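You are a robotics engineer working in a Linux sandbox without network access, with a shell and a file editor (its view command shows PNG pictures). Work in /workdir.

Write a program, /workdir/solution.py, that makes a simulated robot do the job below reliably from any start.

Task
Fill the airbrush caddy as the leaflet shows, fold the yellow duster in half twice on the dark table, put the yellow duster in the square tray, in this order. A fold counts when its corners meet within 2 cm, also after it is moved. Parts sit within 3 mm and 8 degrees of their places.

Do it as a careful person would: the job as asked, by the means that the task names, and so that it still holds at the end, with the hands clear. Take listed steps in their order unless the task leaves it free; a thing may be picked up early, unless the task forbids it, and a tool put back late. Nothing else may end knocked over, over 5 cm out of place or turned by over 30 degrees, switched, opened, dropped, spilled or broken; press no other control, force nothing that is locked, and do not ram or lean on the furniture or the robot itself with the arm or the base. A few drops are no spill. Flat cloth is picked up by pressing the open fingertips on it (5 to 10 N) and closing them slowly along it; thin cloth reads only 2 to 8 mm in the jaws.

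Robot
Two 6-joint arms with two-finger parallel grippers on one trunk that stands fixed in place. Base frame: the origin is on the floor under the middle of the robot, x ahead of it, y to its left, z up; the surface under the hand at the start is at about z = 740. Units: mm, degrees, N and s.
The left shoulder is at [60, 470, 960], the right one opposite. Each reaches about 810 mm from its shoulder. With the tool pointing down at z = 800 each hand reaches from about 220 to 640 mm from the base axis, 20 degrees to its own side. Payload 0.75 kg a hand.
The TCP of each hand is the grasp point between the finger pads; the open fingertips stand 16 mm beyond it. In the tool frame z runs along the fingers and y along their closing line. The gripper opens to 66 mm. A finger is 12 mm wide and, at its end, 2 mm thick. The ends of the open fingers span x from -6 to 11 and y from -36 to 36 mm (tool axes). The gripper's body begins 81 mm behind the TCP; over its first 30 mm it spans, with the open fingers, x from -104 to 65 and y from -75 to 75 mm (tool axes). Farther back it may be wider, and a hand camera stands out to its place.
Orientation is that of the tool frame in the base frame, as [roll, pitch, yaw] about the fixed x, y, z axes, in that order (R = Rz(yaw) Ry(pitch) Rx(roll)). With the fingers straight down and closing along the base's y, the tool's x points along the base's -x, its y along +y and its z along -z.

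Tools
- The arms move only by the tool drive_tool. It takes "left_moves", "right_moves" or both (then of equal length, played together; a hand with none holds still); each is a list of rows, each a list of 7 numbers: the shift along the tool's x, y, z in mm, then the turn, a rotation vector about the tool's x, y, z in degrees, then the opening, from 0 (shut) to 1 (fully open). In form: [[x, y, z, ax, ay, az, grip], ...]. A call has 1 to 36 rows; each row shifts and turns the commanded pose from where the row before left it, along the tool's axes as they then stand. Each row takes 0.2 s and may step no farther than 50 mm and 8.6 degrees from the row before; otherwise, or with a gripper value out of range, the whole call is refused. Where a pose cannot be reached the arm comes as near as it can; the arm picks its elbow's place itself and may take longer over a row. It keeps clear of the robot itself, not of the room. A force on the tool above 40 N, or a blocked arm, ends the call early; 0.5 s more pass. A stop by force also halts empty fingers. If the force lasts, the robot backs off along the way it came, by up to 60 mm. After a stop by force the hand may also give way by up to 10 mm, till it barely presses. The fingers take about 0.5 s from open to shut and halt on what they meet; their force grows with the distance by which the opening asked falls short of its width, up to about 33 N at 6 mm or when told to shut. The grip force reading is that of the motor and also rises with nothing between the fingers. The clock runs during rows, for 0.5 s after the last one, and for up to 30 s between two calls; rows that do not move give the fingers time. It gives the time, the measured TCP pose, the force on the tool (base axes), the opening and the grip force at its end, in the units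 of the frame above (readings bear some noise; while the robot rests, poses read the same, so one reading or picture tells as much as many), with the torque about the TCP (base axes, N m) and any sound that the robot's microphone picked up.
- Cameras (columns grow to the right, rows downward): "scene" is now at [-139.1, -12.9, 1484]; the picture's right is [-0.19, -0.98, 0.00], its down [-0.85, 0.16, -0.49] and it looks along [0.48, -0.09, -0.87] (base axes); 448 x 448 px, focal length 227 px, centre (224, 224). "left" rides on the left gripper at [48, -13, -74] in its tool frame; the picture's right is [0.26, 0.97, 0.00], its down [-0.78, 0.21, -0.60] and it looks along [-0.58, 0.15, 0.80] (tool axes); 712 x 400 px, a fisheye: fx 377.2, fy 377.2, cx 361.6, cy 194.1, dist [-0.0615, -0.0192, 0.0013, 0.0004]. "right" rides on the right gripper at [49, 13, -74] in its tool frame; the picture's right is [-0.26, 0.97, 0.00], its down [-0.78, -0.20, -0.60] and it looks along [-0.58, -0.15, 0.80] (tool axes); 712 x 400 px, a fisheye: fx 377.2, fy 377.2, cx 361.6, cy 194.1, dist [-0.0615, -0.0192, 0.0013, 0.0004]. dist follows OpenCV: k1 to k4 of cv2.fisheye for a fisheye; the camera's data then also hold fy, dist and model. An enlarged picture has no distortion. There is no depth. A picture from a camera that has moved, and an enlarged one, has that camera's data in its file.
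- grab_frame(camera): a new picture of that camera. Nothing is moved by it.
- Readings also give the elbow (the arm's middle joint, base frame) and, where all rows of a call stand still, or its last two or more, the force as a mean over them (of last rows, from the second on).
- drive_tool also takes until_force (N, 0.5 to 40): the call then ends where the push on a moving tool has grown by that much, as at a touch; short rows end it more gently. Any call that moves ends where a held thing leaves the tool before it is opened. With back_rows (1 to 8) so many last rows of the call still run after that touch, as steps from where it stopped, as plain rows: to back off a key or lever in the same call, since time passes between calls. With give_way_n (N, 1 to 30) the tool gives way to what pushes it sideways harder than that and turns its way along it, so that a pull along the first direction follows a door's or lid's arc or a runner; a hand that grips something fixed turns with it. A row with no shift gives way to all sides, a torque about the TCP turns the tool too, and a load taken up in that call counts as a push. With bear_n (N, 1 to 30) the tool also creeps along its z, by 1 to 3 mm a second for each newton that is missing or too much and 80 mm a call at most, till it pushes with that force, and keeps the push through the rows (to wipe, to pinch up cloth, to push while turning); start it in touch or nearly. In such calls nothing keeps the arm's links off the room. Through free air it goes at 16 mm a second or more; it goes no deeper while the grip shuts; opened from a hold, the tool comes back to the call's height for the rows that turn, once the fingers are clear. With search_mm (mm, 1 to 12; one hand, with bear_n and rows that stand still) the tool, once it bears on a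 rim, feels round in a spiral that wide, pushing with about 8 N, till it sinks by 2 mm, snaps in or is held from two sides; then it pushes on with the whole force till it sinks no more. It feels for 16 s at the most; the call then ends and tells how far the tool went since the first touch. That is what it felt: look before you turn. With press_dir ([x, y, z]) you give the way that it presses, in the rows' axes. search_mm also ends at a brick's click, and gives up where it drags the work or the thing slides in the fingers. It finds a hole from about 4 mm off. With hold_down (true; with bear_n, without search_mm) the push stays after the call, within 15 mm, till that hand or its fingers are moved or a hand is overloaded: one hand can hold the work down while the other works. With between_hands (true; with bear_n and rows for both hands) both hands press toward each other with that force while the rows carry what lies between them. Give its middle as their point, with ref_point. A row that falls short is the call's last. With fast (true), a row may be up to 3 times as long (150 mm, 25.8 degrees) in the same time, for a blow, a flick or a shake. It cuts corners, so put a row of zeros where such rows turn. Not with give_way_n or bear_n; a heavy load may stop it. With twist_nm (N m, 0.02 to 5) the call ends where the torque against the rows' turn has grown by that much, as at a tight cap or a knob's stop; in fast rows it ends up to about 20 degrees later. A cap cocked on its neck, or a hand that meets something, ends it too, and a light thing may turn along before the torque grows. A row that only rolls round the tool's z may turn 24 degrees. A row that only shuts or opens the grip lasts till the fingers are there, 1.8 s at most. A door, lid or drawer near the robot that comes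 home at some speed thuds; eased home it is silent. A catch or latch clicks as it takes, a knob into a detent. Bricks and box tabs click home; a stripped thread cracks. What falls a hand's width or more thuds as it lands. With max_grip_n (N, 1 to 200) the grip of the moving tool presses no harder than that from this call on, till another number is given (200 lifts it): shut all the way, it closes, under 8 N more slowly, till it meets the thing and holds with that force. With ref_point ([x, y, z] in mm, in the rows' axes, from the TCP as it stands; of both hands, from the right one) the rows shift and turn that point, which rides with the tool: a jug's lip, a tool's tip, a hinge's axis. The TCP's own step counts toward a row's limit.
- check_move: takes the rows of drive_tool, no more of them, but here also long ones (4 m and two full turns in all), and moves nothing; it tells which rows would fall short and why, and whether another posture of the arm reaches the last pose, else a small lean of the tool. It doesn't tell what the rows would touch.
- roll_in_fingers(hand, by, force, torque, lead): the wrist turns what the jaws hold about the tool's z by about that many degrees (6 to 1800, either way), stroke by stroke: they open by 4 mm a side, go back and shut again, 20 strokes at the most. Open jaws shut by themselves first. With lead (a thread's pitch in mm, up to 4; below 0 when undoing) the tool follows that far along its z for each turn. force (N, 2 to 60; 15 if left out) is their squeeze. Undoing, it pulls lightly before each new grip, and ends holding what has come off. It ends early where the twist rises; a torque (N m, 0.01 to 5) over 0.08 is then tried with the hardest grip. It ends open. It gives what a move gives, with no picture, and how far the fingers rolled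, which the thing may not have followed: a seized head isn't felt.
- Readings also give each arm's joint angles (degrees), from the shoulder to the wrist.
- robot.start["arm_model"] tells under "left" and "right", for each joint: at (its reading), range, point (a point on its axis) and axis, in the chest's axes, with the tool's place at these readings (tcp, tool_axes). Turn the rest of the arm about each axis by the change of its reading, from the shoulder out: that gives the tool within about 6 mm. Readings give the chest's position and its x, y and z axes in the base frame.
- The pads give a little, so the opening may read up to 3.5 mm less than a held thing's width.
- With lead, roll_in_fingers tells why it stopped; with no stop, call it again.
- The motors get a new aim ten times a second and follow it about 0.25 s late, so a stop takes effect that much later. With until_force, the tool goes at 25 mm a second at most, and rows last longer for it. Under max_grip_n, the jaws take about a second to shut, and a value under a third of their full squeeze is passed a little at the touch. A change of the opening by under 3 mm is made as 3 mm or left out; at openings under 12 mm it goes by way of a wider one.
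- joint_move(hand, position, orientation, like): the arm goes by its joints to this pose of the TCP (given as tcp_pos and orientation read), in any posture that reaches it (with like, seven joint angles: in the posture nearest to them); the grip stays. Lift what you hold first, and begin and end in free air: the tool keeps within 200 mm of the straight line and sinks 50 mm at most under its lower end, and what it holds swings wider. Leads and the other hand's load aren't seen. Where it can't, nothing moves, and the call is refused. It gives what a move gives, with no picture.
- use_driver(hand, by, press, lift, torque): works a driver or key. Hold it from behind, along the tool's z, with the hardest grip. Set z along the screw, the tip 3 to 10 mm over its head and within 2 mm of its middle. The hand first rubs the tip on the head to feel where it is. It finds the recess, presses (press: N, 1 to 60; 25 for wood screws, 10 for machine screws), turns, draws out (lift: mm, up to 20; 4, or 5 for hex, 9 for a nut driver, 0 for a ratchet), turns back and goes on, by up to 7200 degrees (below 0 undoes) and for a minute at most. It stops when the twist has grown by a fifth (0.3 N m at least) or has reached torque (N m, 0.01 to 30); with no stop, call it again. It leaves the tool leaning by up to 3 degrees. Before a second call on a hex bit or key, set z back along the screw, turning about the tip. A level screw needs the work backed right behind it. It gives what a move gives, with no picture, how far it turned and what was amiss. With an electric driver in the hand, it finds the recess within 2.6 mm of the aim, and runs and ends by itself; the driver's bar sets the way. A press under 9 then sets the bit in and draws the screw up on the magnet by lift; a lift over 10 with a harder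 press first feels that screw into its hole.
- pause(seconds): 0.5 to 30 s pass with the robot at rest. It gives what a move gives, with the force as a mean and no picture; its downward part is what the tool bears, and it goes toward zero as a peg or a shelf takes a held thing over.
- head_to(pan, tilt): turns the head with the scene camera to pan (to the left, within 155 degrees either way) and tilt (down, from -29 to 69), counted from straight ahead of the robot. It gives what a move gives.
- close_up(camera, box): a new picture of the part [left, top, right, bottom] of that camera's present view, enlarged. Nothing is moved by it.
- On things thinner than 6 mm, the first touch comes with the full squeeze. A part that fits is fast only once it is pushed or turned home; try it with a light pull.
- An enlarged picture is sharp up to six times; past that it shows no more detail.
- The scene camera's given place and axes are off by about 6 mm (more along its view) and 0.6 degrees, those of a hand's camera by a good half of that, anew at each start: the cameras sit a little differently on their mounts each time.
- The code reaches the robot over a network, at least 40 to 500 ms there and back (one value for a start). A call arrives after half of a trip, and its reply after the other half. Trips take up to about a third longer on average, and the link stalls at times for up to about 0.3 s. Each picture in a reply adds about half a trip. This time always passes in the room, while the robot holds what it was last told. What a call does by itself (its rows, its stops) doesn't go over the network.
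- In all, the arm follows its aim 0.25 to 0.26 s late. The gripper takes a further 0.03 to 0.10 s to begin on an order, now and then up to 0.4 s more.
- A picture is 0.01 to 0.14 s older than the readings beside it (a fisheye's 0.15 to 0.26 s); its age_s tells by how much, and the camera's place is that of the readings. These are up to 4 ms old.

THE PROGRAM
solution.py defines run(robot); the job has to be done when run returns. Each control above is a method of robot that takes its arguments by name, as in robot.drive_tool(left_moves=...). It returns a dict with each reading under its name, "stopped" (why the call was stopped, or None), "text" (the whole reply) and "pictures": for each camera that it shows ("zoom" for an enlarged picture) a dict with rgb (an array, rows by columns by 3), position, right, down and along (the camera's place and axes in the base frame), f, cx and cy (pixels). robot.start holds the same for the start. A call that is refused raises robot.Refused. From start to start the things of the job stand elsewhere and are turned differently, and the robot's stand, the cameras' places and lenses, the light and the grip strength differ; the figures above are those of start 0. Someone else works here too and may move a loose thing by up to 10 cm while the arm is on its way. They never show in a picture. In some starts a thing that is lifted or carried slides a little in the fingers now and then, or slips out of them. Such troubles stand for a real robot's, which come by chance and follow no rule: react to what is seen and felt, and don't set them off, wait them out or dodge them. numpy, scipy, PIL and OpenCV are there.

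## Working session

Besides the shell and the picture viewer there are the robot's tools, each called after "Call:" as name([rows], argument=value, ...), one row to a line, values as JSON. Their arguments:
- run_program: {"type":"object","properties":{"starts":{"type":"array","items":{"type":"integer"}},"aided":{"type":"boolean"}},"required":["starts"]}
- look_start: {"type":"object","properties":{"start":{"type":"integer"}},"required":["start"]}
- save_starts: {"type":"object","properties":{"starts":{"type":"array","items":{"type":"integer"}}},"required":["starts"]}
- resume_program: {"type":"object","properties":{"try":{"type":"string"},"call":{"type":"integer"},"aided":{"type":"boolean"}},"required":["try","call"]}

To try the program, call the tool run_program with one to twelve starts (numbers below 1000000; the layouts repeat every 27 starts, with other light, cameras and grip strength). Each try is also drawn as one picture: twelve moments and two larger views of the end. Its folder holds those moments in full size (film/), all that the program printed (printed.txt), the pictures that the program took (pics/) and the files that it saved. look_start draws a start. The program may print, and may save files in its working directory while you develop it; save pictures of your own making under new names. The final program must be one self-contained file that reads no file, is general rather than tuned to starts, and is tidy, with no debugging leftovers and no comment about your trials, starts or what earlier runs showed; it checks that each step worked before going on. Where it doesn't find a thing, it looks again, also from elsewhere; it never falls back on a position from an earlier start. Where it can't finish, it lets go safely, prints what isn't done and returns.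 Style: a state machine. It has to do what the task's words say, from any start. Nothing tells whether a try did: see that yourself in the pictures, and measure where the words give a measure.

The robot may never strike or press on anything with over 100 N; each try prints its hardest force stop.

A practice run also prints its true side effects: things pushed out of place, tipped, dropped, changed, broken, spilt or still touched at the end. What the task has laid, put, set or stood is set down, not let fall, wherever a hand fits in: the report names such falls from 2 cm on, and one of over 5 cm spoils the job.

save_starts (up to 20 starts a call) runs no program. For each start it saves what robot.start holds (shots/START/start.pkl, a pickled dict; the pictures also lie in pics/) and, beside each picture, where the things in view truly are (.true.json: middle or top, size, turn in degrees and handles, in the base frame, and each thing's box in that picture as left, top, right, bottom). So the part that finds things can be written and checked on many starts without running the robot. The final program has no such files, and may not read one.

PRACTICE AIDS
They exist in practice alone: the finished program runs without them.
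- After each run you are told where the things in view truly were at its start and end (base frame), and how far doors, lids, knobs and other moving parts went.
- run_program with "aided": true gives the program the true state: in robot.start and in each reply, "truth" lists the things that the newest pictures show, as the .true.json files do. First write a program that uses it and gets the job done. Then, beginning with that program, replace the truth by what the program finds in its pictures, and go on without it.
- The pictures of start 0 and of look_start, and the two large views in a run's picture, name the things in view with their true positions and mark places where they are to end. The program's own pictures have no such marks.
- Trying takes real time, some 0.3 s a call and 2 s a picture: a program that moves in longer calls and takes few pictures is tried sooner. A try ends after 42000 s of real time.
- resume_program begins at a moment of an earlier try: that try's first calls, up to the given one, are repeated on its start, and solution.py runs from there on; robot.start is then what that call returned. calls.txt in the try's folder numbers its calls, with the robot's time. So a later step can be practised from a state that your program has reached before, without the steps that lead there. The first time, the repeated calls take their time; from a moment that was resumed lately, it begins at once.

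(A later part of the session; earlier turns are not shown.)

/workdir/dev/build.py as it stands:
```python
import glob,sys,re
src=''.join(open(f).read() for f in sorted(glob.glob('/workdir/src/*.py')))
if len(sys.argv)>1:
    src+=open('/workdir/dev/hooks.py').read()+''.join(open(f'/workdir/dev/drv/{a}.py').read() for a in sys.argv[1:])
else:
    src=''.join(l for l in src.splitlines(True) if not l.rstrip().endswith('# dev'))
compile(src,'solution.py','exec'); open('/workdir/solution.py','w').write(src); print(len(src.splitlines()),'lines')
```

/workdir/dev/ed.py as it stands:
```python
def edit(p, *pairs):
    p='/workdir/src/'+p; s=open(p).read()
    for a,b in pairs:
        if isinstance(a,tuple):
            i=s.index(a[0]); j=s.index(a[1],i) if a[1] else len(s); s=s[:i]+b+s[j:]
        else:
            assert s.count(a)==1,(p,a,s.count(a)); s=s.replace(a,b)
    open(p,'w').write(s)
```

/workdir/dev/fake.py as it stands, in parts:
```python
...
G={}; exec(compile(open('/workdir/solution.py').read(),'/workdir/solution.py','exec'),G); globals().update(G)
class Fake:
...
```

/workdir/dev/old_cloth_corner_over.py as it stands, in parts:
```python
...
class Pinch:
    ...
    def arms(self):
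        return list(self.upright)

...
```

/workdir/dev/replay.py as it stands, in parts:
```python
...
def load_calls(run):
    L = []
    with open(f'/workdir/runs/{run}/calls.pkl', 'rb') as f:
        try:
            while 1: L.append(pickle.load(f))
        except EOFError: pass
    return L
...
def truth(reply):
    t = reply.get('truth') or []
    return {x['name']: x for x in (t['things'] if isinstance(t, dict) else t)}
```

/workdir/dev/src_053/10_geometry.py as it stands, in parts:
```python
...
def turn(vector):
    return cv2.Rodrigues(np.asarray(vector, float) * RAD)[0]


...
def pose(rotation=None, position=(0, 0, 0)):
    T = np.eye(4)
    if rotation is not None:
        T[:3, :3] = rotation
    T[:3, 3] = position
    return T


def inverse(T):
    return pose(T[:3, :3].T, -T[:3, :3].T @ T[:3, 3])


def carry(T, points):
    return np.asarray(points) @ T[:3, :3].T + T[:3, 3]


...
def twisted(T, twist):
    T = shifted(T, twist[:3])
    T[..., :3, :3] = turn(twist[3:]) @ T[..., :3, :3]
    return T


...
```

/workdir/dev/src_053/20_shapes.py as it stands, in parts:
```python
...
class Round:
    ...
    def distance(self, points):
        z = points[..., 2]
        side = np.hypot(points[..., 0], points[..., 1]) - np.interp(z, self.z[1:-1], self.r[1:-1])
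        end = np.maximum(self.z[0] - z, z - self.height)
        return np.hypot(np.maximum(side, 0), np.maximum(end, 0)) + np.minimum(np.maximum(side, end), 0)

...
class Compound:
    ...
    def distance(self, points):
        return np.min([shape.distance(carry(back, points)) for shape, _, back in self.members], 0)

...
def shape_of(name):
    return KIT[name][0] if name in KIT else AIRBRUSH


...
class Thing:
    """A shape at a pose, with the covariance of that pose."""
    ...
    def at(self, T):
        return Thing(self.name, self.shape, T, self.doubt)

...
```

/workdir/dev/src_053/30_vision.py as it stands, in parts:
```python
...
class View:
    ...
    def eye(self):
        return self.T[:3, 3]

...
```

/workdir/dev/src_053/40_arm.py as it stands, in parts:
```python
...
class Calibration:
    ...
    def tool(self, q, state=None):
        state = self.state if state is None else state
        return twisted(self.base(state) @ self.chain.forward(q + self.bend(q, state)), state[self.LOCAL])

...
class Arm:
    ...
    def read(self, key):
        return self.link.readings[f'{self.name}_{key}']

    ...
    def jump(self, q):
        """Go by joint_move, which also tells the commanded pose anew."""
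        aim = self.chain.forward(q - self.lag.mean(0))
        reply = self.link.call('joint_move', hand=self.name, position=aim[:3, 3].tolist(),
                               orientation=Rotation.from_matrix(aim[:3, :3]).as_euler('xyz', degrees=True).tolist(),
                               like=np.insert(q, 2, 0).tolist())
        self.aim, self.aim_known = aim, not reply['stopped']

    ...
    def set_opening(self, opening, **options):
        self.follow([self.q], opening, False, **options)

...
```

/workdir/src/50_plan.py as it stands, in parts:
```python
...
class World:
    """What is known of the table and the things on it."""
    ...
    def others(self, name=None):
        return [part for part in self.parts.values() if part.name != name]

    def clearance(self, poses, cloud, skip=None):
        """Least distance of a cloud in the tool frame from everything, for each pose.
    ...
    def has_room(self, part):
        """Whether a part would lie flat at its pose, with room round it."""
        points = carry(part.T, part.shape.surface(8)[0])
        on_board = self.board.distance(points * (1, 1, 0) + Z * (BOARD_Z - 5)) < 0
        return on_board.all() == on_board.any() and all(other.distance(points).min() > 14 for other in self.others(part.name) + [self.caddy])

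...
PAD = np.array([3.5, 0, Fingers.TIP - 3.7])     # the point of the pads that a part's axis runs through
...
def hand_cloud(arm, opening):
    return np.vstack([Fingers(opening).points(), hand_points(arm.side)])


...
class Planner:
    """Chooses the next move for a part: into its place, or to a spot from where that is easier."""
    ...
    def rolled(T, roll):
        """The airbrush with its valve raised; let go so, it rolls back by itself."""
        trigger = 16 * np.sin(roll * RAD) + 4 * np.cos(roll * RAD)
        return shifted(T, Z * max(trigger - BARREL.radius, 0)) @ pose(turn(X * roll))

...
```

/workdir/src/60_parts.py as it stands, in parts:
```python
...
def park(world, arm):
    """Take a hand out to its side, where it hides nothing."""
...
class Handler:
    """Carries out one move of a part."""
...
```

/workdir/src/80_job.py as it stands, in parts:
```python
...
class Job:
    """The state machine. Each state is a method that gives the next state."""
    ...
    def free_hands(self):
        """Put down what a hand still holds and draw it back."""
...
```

```bash
cd /workdir/dev; grep -v "  search" ../runs/054_start3062/notes.txt | grep -B7 "do not get round" | cut -c1-190; grep -v "  search" ../runs/054_start8592/notes.txt | grep -B7 "do not get round" | cut -c1-190; python - <<'EOF'
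import replay,numpy as np
for run,k,name in (('054_start3062',257,'yellow paint bottle'),('054_start8592',83,'green paint bottle')):
    calls=replay.load_calls(run)
    for i in range(k-10,k+2):
        c=calls[i]; t=replay.truth(c[2]).get(name)
        print(i,c[0],c[2].get('left_tcp_pos'),c[2].get('left_wrist_force'),c[2].get('left_opening'),t and t.get('centre'))
EOF
for n in 908 1058 1642 1769 2109 2309; do sed -n ${n}p ../solution.py; done; sed -n 1,40p fake.py
```

```text
[248 539s]   merit 0.84 [0.71 0.94 0.56] [ 4.77 -0.1  -0.04]
[248 539s] STATE recheck
[248 539s] RESULT blue paint bottle [0.58 0.42] True
[248 539s] STATE fill
[248 539s] PLAN yellow paint bottle left True 1.79 24.0 [-0.39  0.02 -0.92] [697.33 282.69 759.  ] [ 3.65 54.48 56.36  3.51 89.52 10.68] [  17.7    57.39   48.93   -7.1    48.28 -151.16]
[251 551s]   merit 1.37 [0.91 0.67 0.01] [ 5.17 -0.1  -0.04]
[253 553s]   merit 1.34 [0.89 0.66 0.01] [ 5.12 -0.1  -0.04]
[257 559s] TROUBLE fill the fingers do not get round the yellow paint bottle
[74 168s]   merit 0.99 [0.69 0.92 0.32] [ 4.86 -0.07 -0.07]
[74 168s] STATE recheck
[74 168s] RESULT green paint bottle [129.04   0.99] True
[74 168s] STATE fill
[74 168s] PLAN green paint bottle left True 0.87 24.0 [ 0.19 -0.2  -0.96] [596.44 193.71 759.  ] [ 38.05  55.83  53.35   3.69  53.66 -10.68] [27.62 50.15 60.79 -1.8  52.1  11.62]
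[76 172s]   merit 1.34 [0.88 0.71 0.05] [ 4.91 -0.07 -0.07]
[79 176s]   merit 1.34 [0.91 0.7  0.08] [ 4.76 -0.07 -0.07]
[83 182s] TROUBLE fill the fingers do not get round the green paint bottle
247 close_up None None None [540.0, 427.0, 781.0]
248 drive_tool [628.1, 358.6, 852.6] [6.8, -1.3, -2.8] 56.1 [540.0, 427.0, 781.0]
249 drive_tool [549.0, 427.7, 834.6] [0.8, 0.1, 2.8] 56.1 [540.0, 427.0, 781.0]
250 close_up None None None [540.0, 427.0, 781.0]
251 drive_tool [548.0, 426.6, 815.1] [-10.8, 0.3, 2.6] 40.1 [540.0, 427.0, 781.0]
252 close_up None None None [540.0, 427.0, 781.0]
253 drive_tool [547.3, 427.1, 791.0] [-3.6, -0.6, 1.8] 40.1 [540.0, 427.0, 781.0]
254 drive_tool [546.4, 426.6, 790.0] [-8.6, 1.4, 2.1] 40.1 [540.0, 427.0, 781.0]
255 drive_tool [549.5, 426.0, 790.8] [-1.9, 1.1, 0.8] 40.1 [540.0, 427.0, 781.0]
256 drive_tool [549.9, 426.2, 795.4] [12.8, -1.1, -3.1] 40.1 [540.0, 427.0, 781.0]
257 drive_tool [548.3, 427.1, 858.2] [2.9, -0.7, -2.8] 40.1 [540.0, 427.0, 781.0]
258 drive_tool [328.2, 538.1, 1057.2] [5.9, -0.1, 2.0] 66.0 [540.0, 427.0, 781.0]
73 close_up None None None [545.0, 77.0, 773.0]
74 drive_tool [544.3, 74.7, 830.6] [-10.2, 8.3, 1.3] 55.9 [545.0, 77.0, 773.0]
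75 close_up None None None [545.0, 77.0, 773.0]
76 drive_tool [546.9, 75.6, 819.4] [0.3, -1.4, 2.3] 40.0 [545.0, 77.0, 773.0]
77 drive_tool [544.0, 76.6, 814.8] [2.2, -1.9, 2.1] 40.0 [545.0, 77.0, 773.0]
78 close_up None None None [545.0, 77.0, 773.0]
79 drive_tool [543.2, 78.4, 791.3] [-2.8, 2.6, 2.0] 40.0 [545.0, 77.0, 773.0]
80 drive_tool [544.8, 77.3, 791.9] [-9.0, 7.1, 1.4] 40.0 [545.0, 77.0, 773.0]
81 drive_tool [541.0, 80.0, 783.9] [5.0, -3.7, 0.5] 40.0 [545.0, 77.0, 773.0]
82 drive_tool [541.7, 80.0, 788.5] [2.9, -1.6, -4.0] 40.0 [545.0, 77.0, 773.0]
83 drive_tool [540.6, 80.1, 862.4] [1.2, -0.7, -3.7] 40.0 [545.0, 77.0, 773.0]
84 drive_tool [332.7, 540.2, 1058.6] [5.7, 1.2, 2.4] 66.0 [545.0, 77.0, 773.0]
    return [(np.eye(3), 0)] + [(turn(Z * heading) @ turn(Y * tilt), 0.08) for tilt, step in tilts for heading in np.arange(0, 360, step)]
            if merit > (0.85 if disproved else 0.6) and thing.name not in found and all(other.distance(core).min() > 0 for other in taken):
        return on_board.all() == on_board.any() and all(other.distance(points).min() > 14 for other in self.others(part.name) + [self.caddy])
            return [(T, [(self.rolled(T, roll), roll / 25) for roll in (0, 25, 50, 68)]) for T in flat if self.world.has_room(part.at(T))]
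        roomy = self.opening + next((more for more in (8, 4) if world.clearance(tool[None], hand_cloud(arm, self.opening + more), self.name)[0] > 5), 0)
        routes = [[twisted(way[leg], twist[leg] * (share - leg)) for leg, share in zip(legs, shares)] for way, twist in zip(ways, twists)]
import pickle,json,sys,os,time
os.environ.setdefault('OPENBLAS_NUM_THREADS','1')
os.makedirs('/tmp/fake',exist_ok=True); os.chdir('/tmp/fake'); open('notes.txt','w')
G={}; exec(compile(open('/workdir/solution.py').read(),'/workdir/solution.py','exec'),G); globals().update(G)
class Fake:
    class Refused(Exception): pass
    def __init__(s,run):
        n=int(run.split('start')[1])%27; s.tiles=pickle.load(open(f'/workdir/dev/cache/{run}.pkl','rb'))[0]; s.k=-1
        s.start=pickle.load(open(f'/workdir/shots/{n}/start.pkl','rb')); s.r={k:v for k,v in s.start.items() if k!='pictures'}; s.aim={}; s.t=0; s.width=10; s.pics=0
        s.truth=[t for c in('scene','left','right') for t in json.load(open(f'/workdir/shots/{n}/pics/000_{c}.true.json'))['things']]
    def put(s,h,T):
        c=Chain(1 if h=='left' else -1); s.aim[h]=T; q=c.joints(T); assert abs(c.forward(q)-T).max()<8,('reach',q)
        old=np.delete(s.r[h+'_joint angles'],2); w=np.array([.3,.7,.5,.25,.15,.35]); b=np.array([0,1.2,.5,0,0,0])
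        s.r[h+'_joint angles']=np.insert(np.clip(old,q+b-w,q+b+w),2,0)
    def rep(s,**k): return dict(s.r,stopped=None,text='',time_s=s.t,truth=s.truth,**k)
    def joint_move(s,hand,position,orientation,like=None): s.t+=2; s.put(hand,pose(Rotation.from_euler('xyz',orientation,degrees=True).as_matrix(),position)); return s.rep()
    def head_to(s,**k): return s.rep()
    def grab_frame(s,camera): return s.rep(pictures=s.start['pictures'])
    def close_up(s,camera,box):
        if camera=='scene': s.k+=1; return s.rep(pictures={'zoom':s.tiles[s.k%6]})
        s.pics+=1; s.t+=.5; return s.rep(pictures={'zoom':dict(s.start['pictures'][camera],rgb=np.zeros((712,712,3),'u1'),cx=356,cy=356)})
    def drive_tool(s,**k):
        for h in('left','right'):
            rows=k.get(h+'_moves',[]); assert len(rows)<=36
            for r in rows:
                assert norm(r[:3])<=50 and norm(r[3:6])<=8.6
                s.put(h,s.aim[h]@pose(turn(r[3:6]),r[:3])); s.r[h+'_opening']=r[6]*66 or s.width
        s.t+=.2*max(len(k.get(h+'_moves',[])) for h in('left','right'))+.8
        return s.rep()
real=G['_search']
G['search']=lambda thing,view,doubt,others=(),enough=0:Fit(thing.T,np.eye(6)*50,1.,100)
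em=View.edge_match
View.edge_match=lambda s,t,o=():em(s,t,o) if s.hand is None else 1
def ex(world,arm,name): hover(world,arm,world.parts[name].middle,130+world.parts[name].shape.reach); p=world.parts[name]; p.plain=True; p.T=pose(turn(Z*bearing(p.T[:3,0])),(*p.T[:2,3],756.3)) if name=='airbrush' and ex.n else p.T; ex.n+=name=='airbrush'
G["examine"]=ex; G["limit"]=lambda n:999
G['pickle']=type('P',(),{'dump':lambda *a:0,'load':pickle.load}); G['board_tones']=lambda v,w,f=board_tones:f(v,w) if v.hand is None else None; G['balance']=lambda v,r:setattr(v,'balance',r)
init=Handler.__init__
def hi(s,w,m): init(s,w,m); s.arm.link.robot.width=m.width
Handler.__init__=hi
if __name__=="__main__":
```

```bash
cd /workdir/dev; grep -n "for tilt, step in tilts\|if merit > (0.85 if disproved" ../src/*.py | cut -c1-30; python - <<'EOF'
from ed import edit
import glob
def fix(old,new):
    f=[p for p in glob.glob('/workdir/src/*.py') if old in open(p).read()]; assert len(f)==1,old
    edit(f[0].split('/')[-1],(old,new))
fix("""    return [(np.eye(3), 0)] + [(turn(Z * heading) @ turn(Y * tilt), 0.08) for tilt, step in tilts for heading in np.arange(0, 360, step)]""",
"""    return [(np.eye(3), 0)] + [(turn(Z * heading) @ turn(Y * tilt), 0.08)
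                               for tilt, step in tilts for heading in np.arange(0, 360, step)]""")
fix("""            if merit > (0.85 if disproved else 0.6) and thing.name not in found and all(other.distance(core).min() > 0 for other in taken):""",
"""            if (merit > (0.85 if disproved else 0.6) and thing.name not in found
                    and all(other.distance(core).min() > 0 for other in taken)):""")
fix("""        return on_board.all() == on_board.any() and all(other.distance(points).min() > 14 for other in self.others(part.name) + [self.caddy])""",
"""        neighbours = self.others(part.name) + [self.caddy]
        return on_board.all() == on_board.any() and all(other.distance(points).min() > 14 for other in neighbours)""")
fix("""            return [(T, [(self.rolled(T, roll), roll / 25) for roll in (0, 25, 50, 68)]) for T in flat if self.world.has_room(part.at(T))]""",
"""            return [(T, [(self.rolled(T, roll), roll / 25) for roll in (0, 25, 50, 68)])
                    for T in flat if self.world.has_room(part.at(T))]""")
fix("""        roomy = self.opening + next((more for more in (8, 4) if world.clearance(tool[None], hand_cloud(arm, self.opening + more), self.name)[0] > 5), 0)""",
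"""        roomy = next((opening for opening in (self.opening + 8, self.opening + 4)
                      if world.clearance(tool[None], hand_cloud(arm, opening), self.name)[0] > 5), self.opening)""")
fix("""        routes = [[twisted(way[leg], twist[leg] * (share - leg)) for leg, share in zip(legs, shares)] for way, twist in zip(ways, twists)]""",
"""        routes = [[twisted(way[leg], twist[leg] * (share - leg)) for leg, share in zip(legs, shares)]
                  for way, twist in zip(ways, twists)]""")
EOF
python build.py util c11 v; cat > rec.py <<'EOF'
from fake import *
import traceback
for k in('probe','mark','dump','save_job','record','seen'): G[k]=lambda *a,**k:None
for fails in (0,3):
    f=Fake('005_start6'); job=Job(f); job.world=w=World(pose(None,(652,290,750))); job.planner=Planner(w,job.arms)
    for a in job.arms: park(None,a); a.calibrated=True
    arm=job.arms[0]; name='nozzle pot'; f.width=24
    arm.jump(np.array([21.8,57.4,40.5,2.3,58.8,8.5])); arm.set_opening(0); arm.parked=False
    arm.held=Thing(name,shape_of(name),inverse(arm.T)@pose(None,carry(arm.T,PAD)-Z*20)); job.failures['free_hands']=fails; job.failures[name]=3
    job.recheck=lambda:None; rel=Handler.release
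    try: print(fails,job.free_hands().__name__,arm.held,arm.T[:3,3].round(),arm.opening)
    except Exception: traceback.print_exc()
    print(open('notes.txt').read()[-260:]); open('notes.txt','w')
EOF
python rec.py; timeout 200 python dry8.py "Pinch.left_behind=lambda *a:0; View.visible=lambda s,p,o:np.ones(len(p),bool)" 0,26 | cut -c1-100; python build.py; python lint.py | grep -v "unused local"; rm -rf src_055; cp -r ../src src_055; python -c "
print([20007+27*(36+i)+l for i,l in enumerate((0,2,5,7,10,11,12,13,17,21,22,25))])"
```

```text
../src/35_scene.py:134:    ret
../src/35_scene.py:286:       
3027 lines
0 survey None [500. 171. 860.] 33.0
[7 12s] in hand [ 0.  0.  0.  0.  0. -0.] 1.0 25
[9 14s] in hand [ 0.  0.  0. -0.  0. -0.] 1.0 25
[11 17s] set down -0.87 [ 0.08 -0.06  0.87]
[14 21s]   merit 1.0 [1. 0. 0.] [ 5.25 -0.04  0.  ]

3 survey None [672. 223. 860.] 32.0

0 (422, -174) [20,0,[10,46,-35],[-2,32,133]][24,-16,4,0] v[-29,188,170] | [-4,[-17,33,161]][-4,0] v[
26 (522, -124) [20,4,[15,50,-52],[-5,53,134]][28,-24,12,4] v[-31,183,169] | [-4,[-13,37,148]][-4,0] 
2819 lines
unused globals ['run']
unused attrs []
long lines []
[]
[20979, 21008, 21038, 21067, 21097, 21125, 21153, 21181, 21212, 21243, 21271, 21301]
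```

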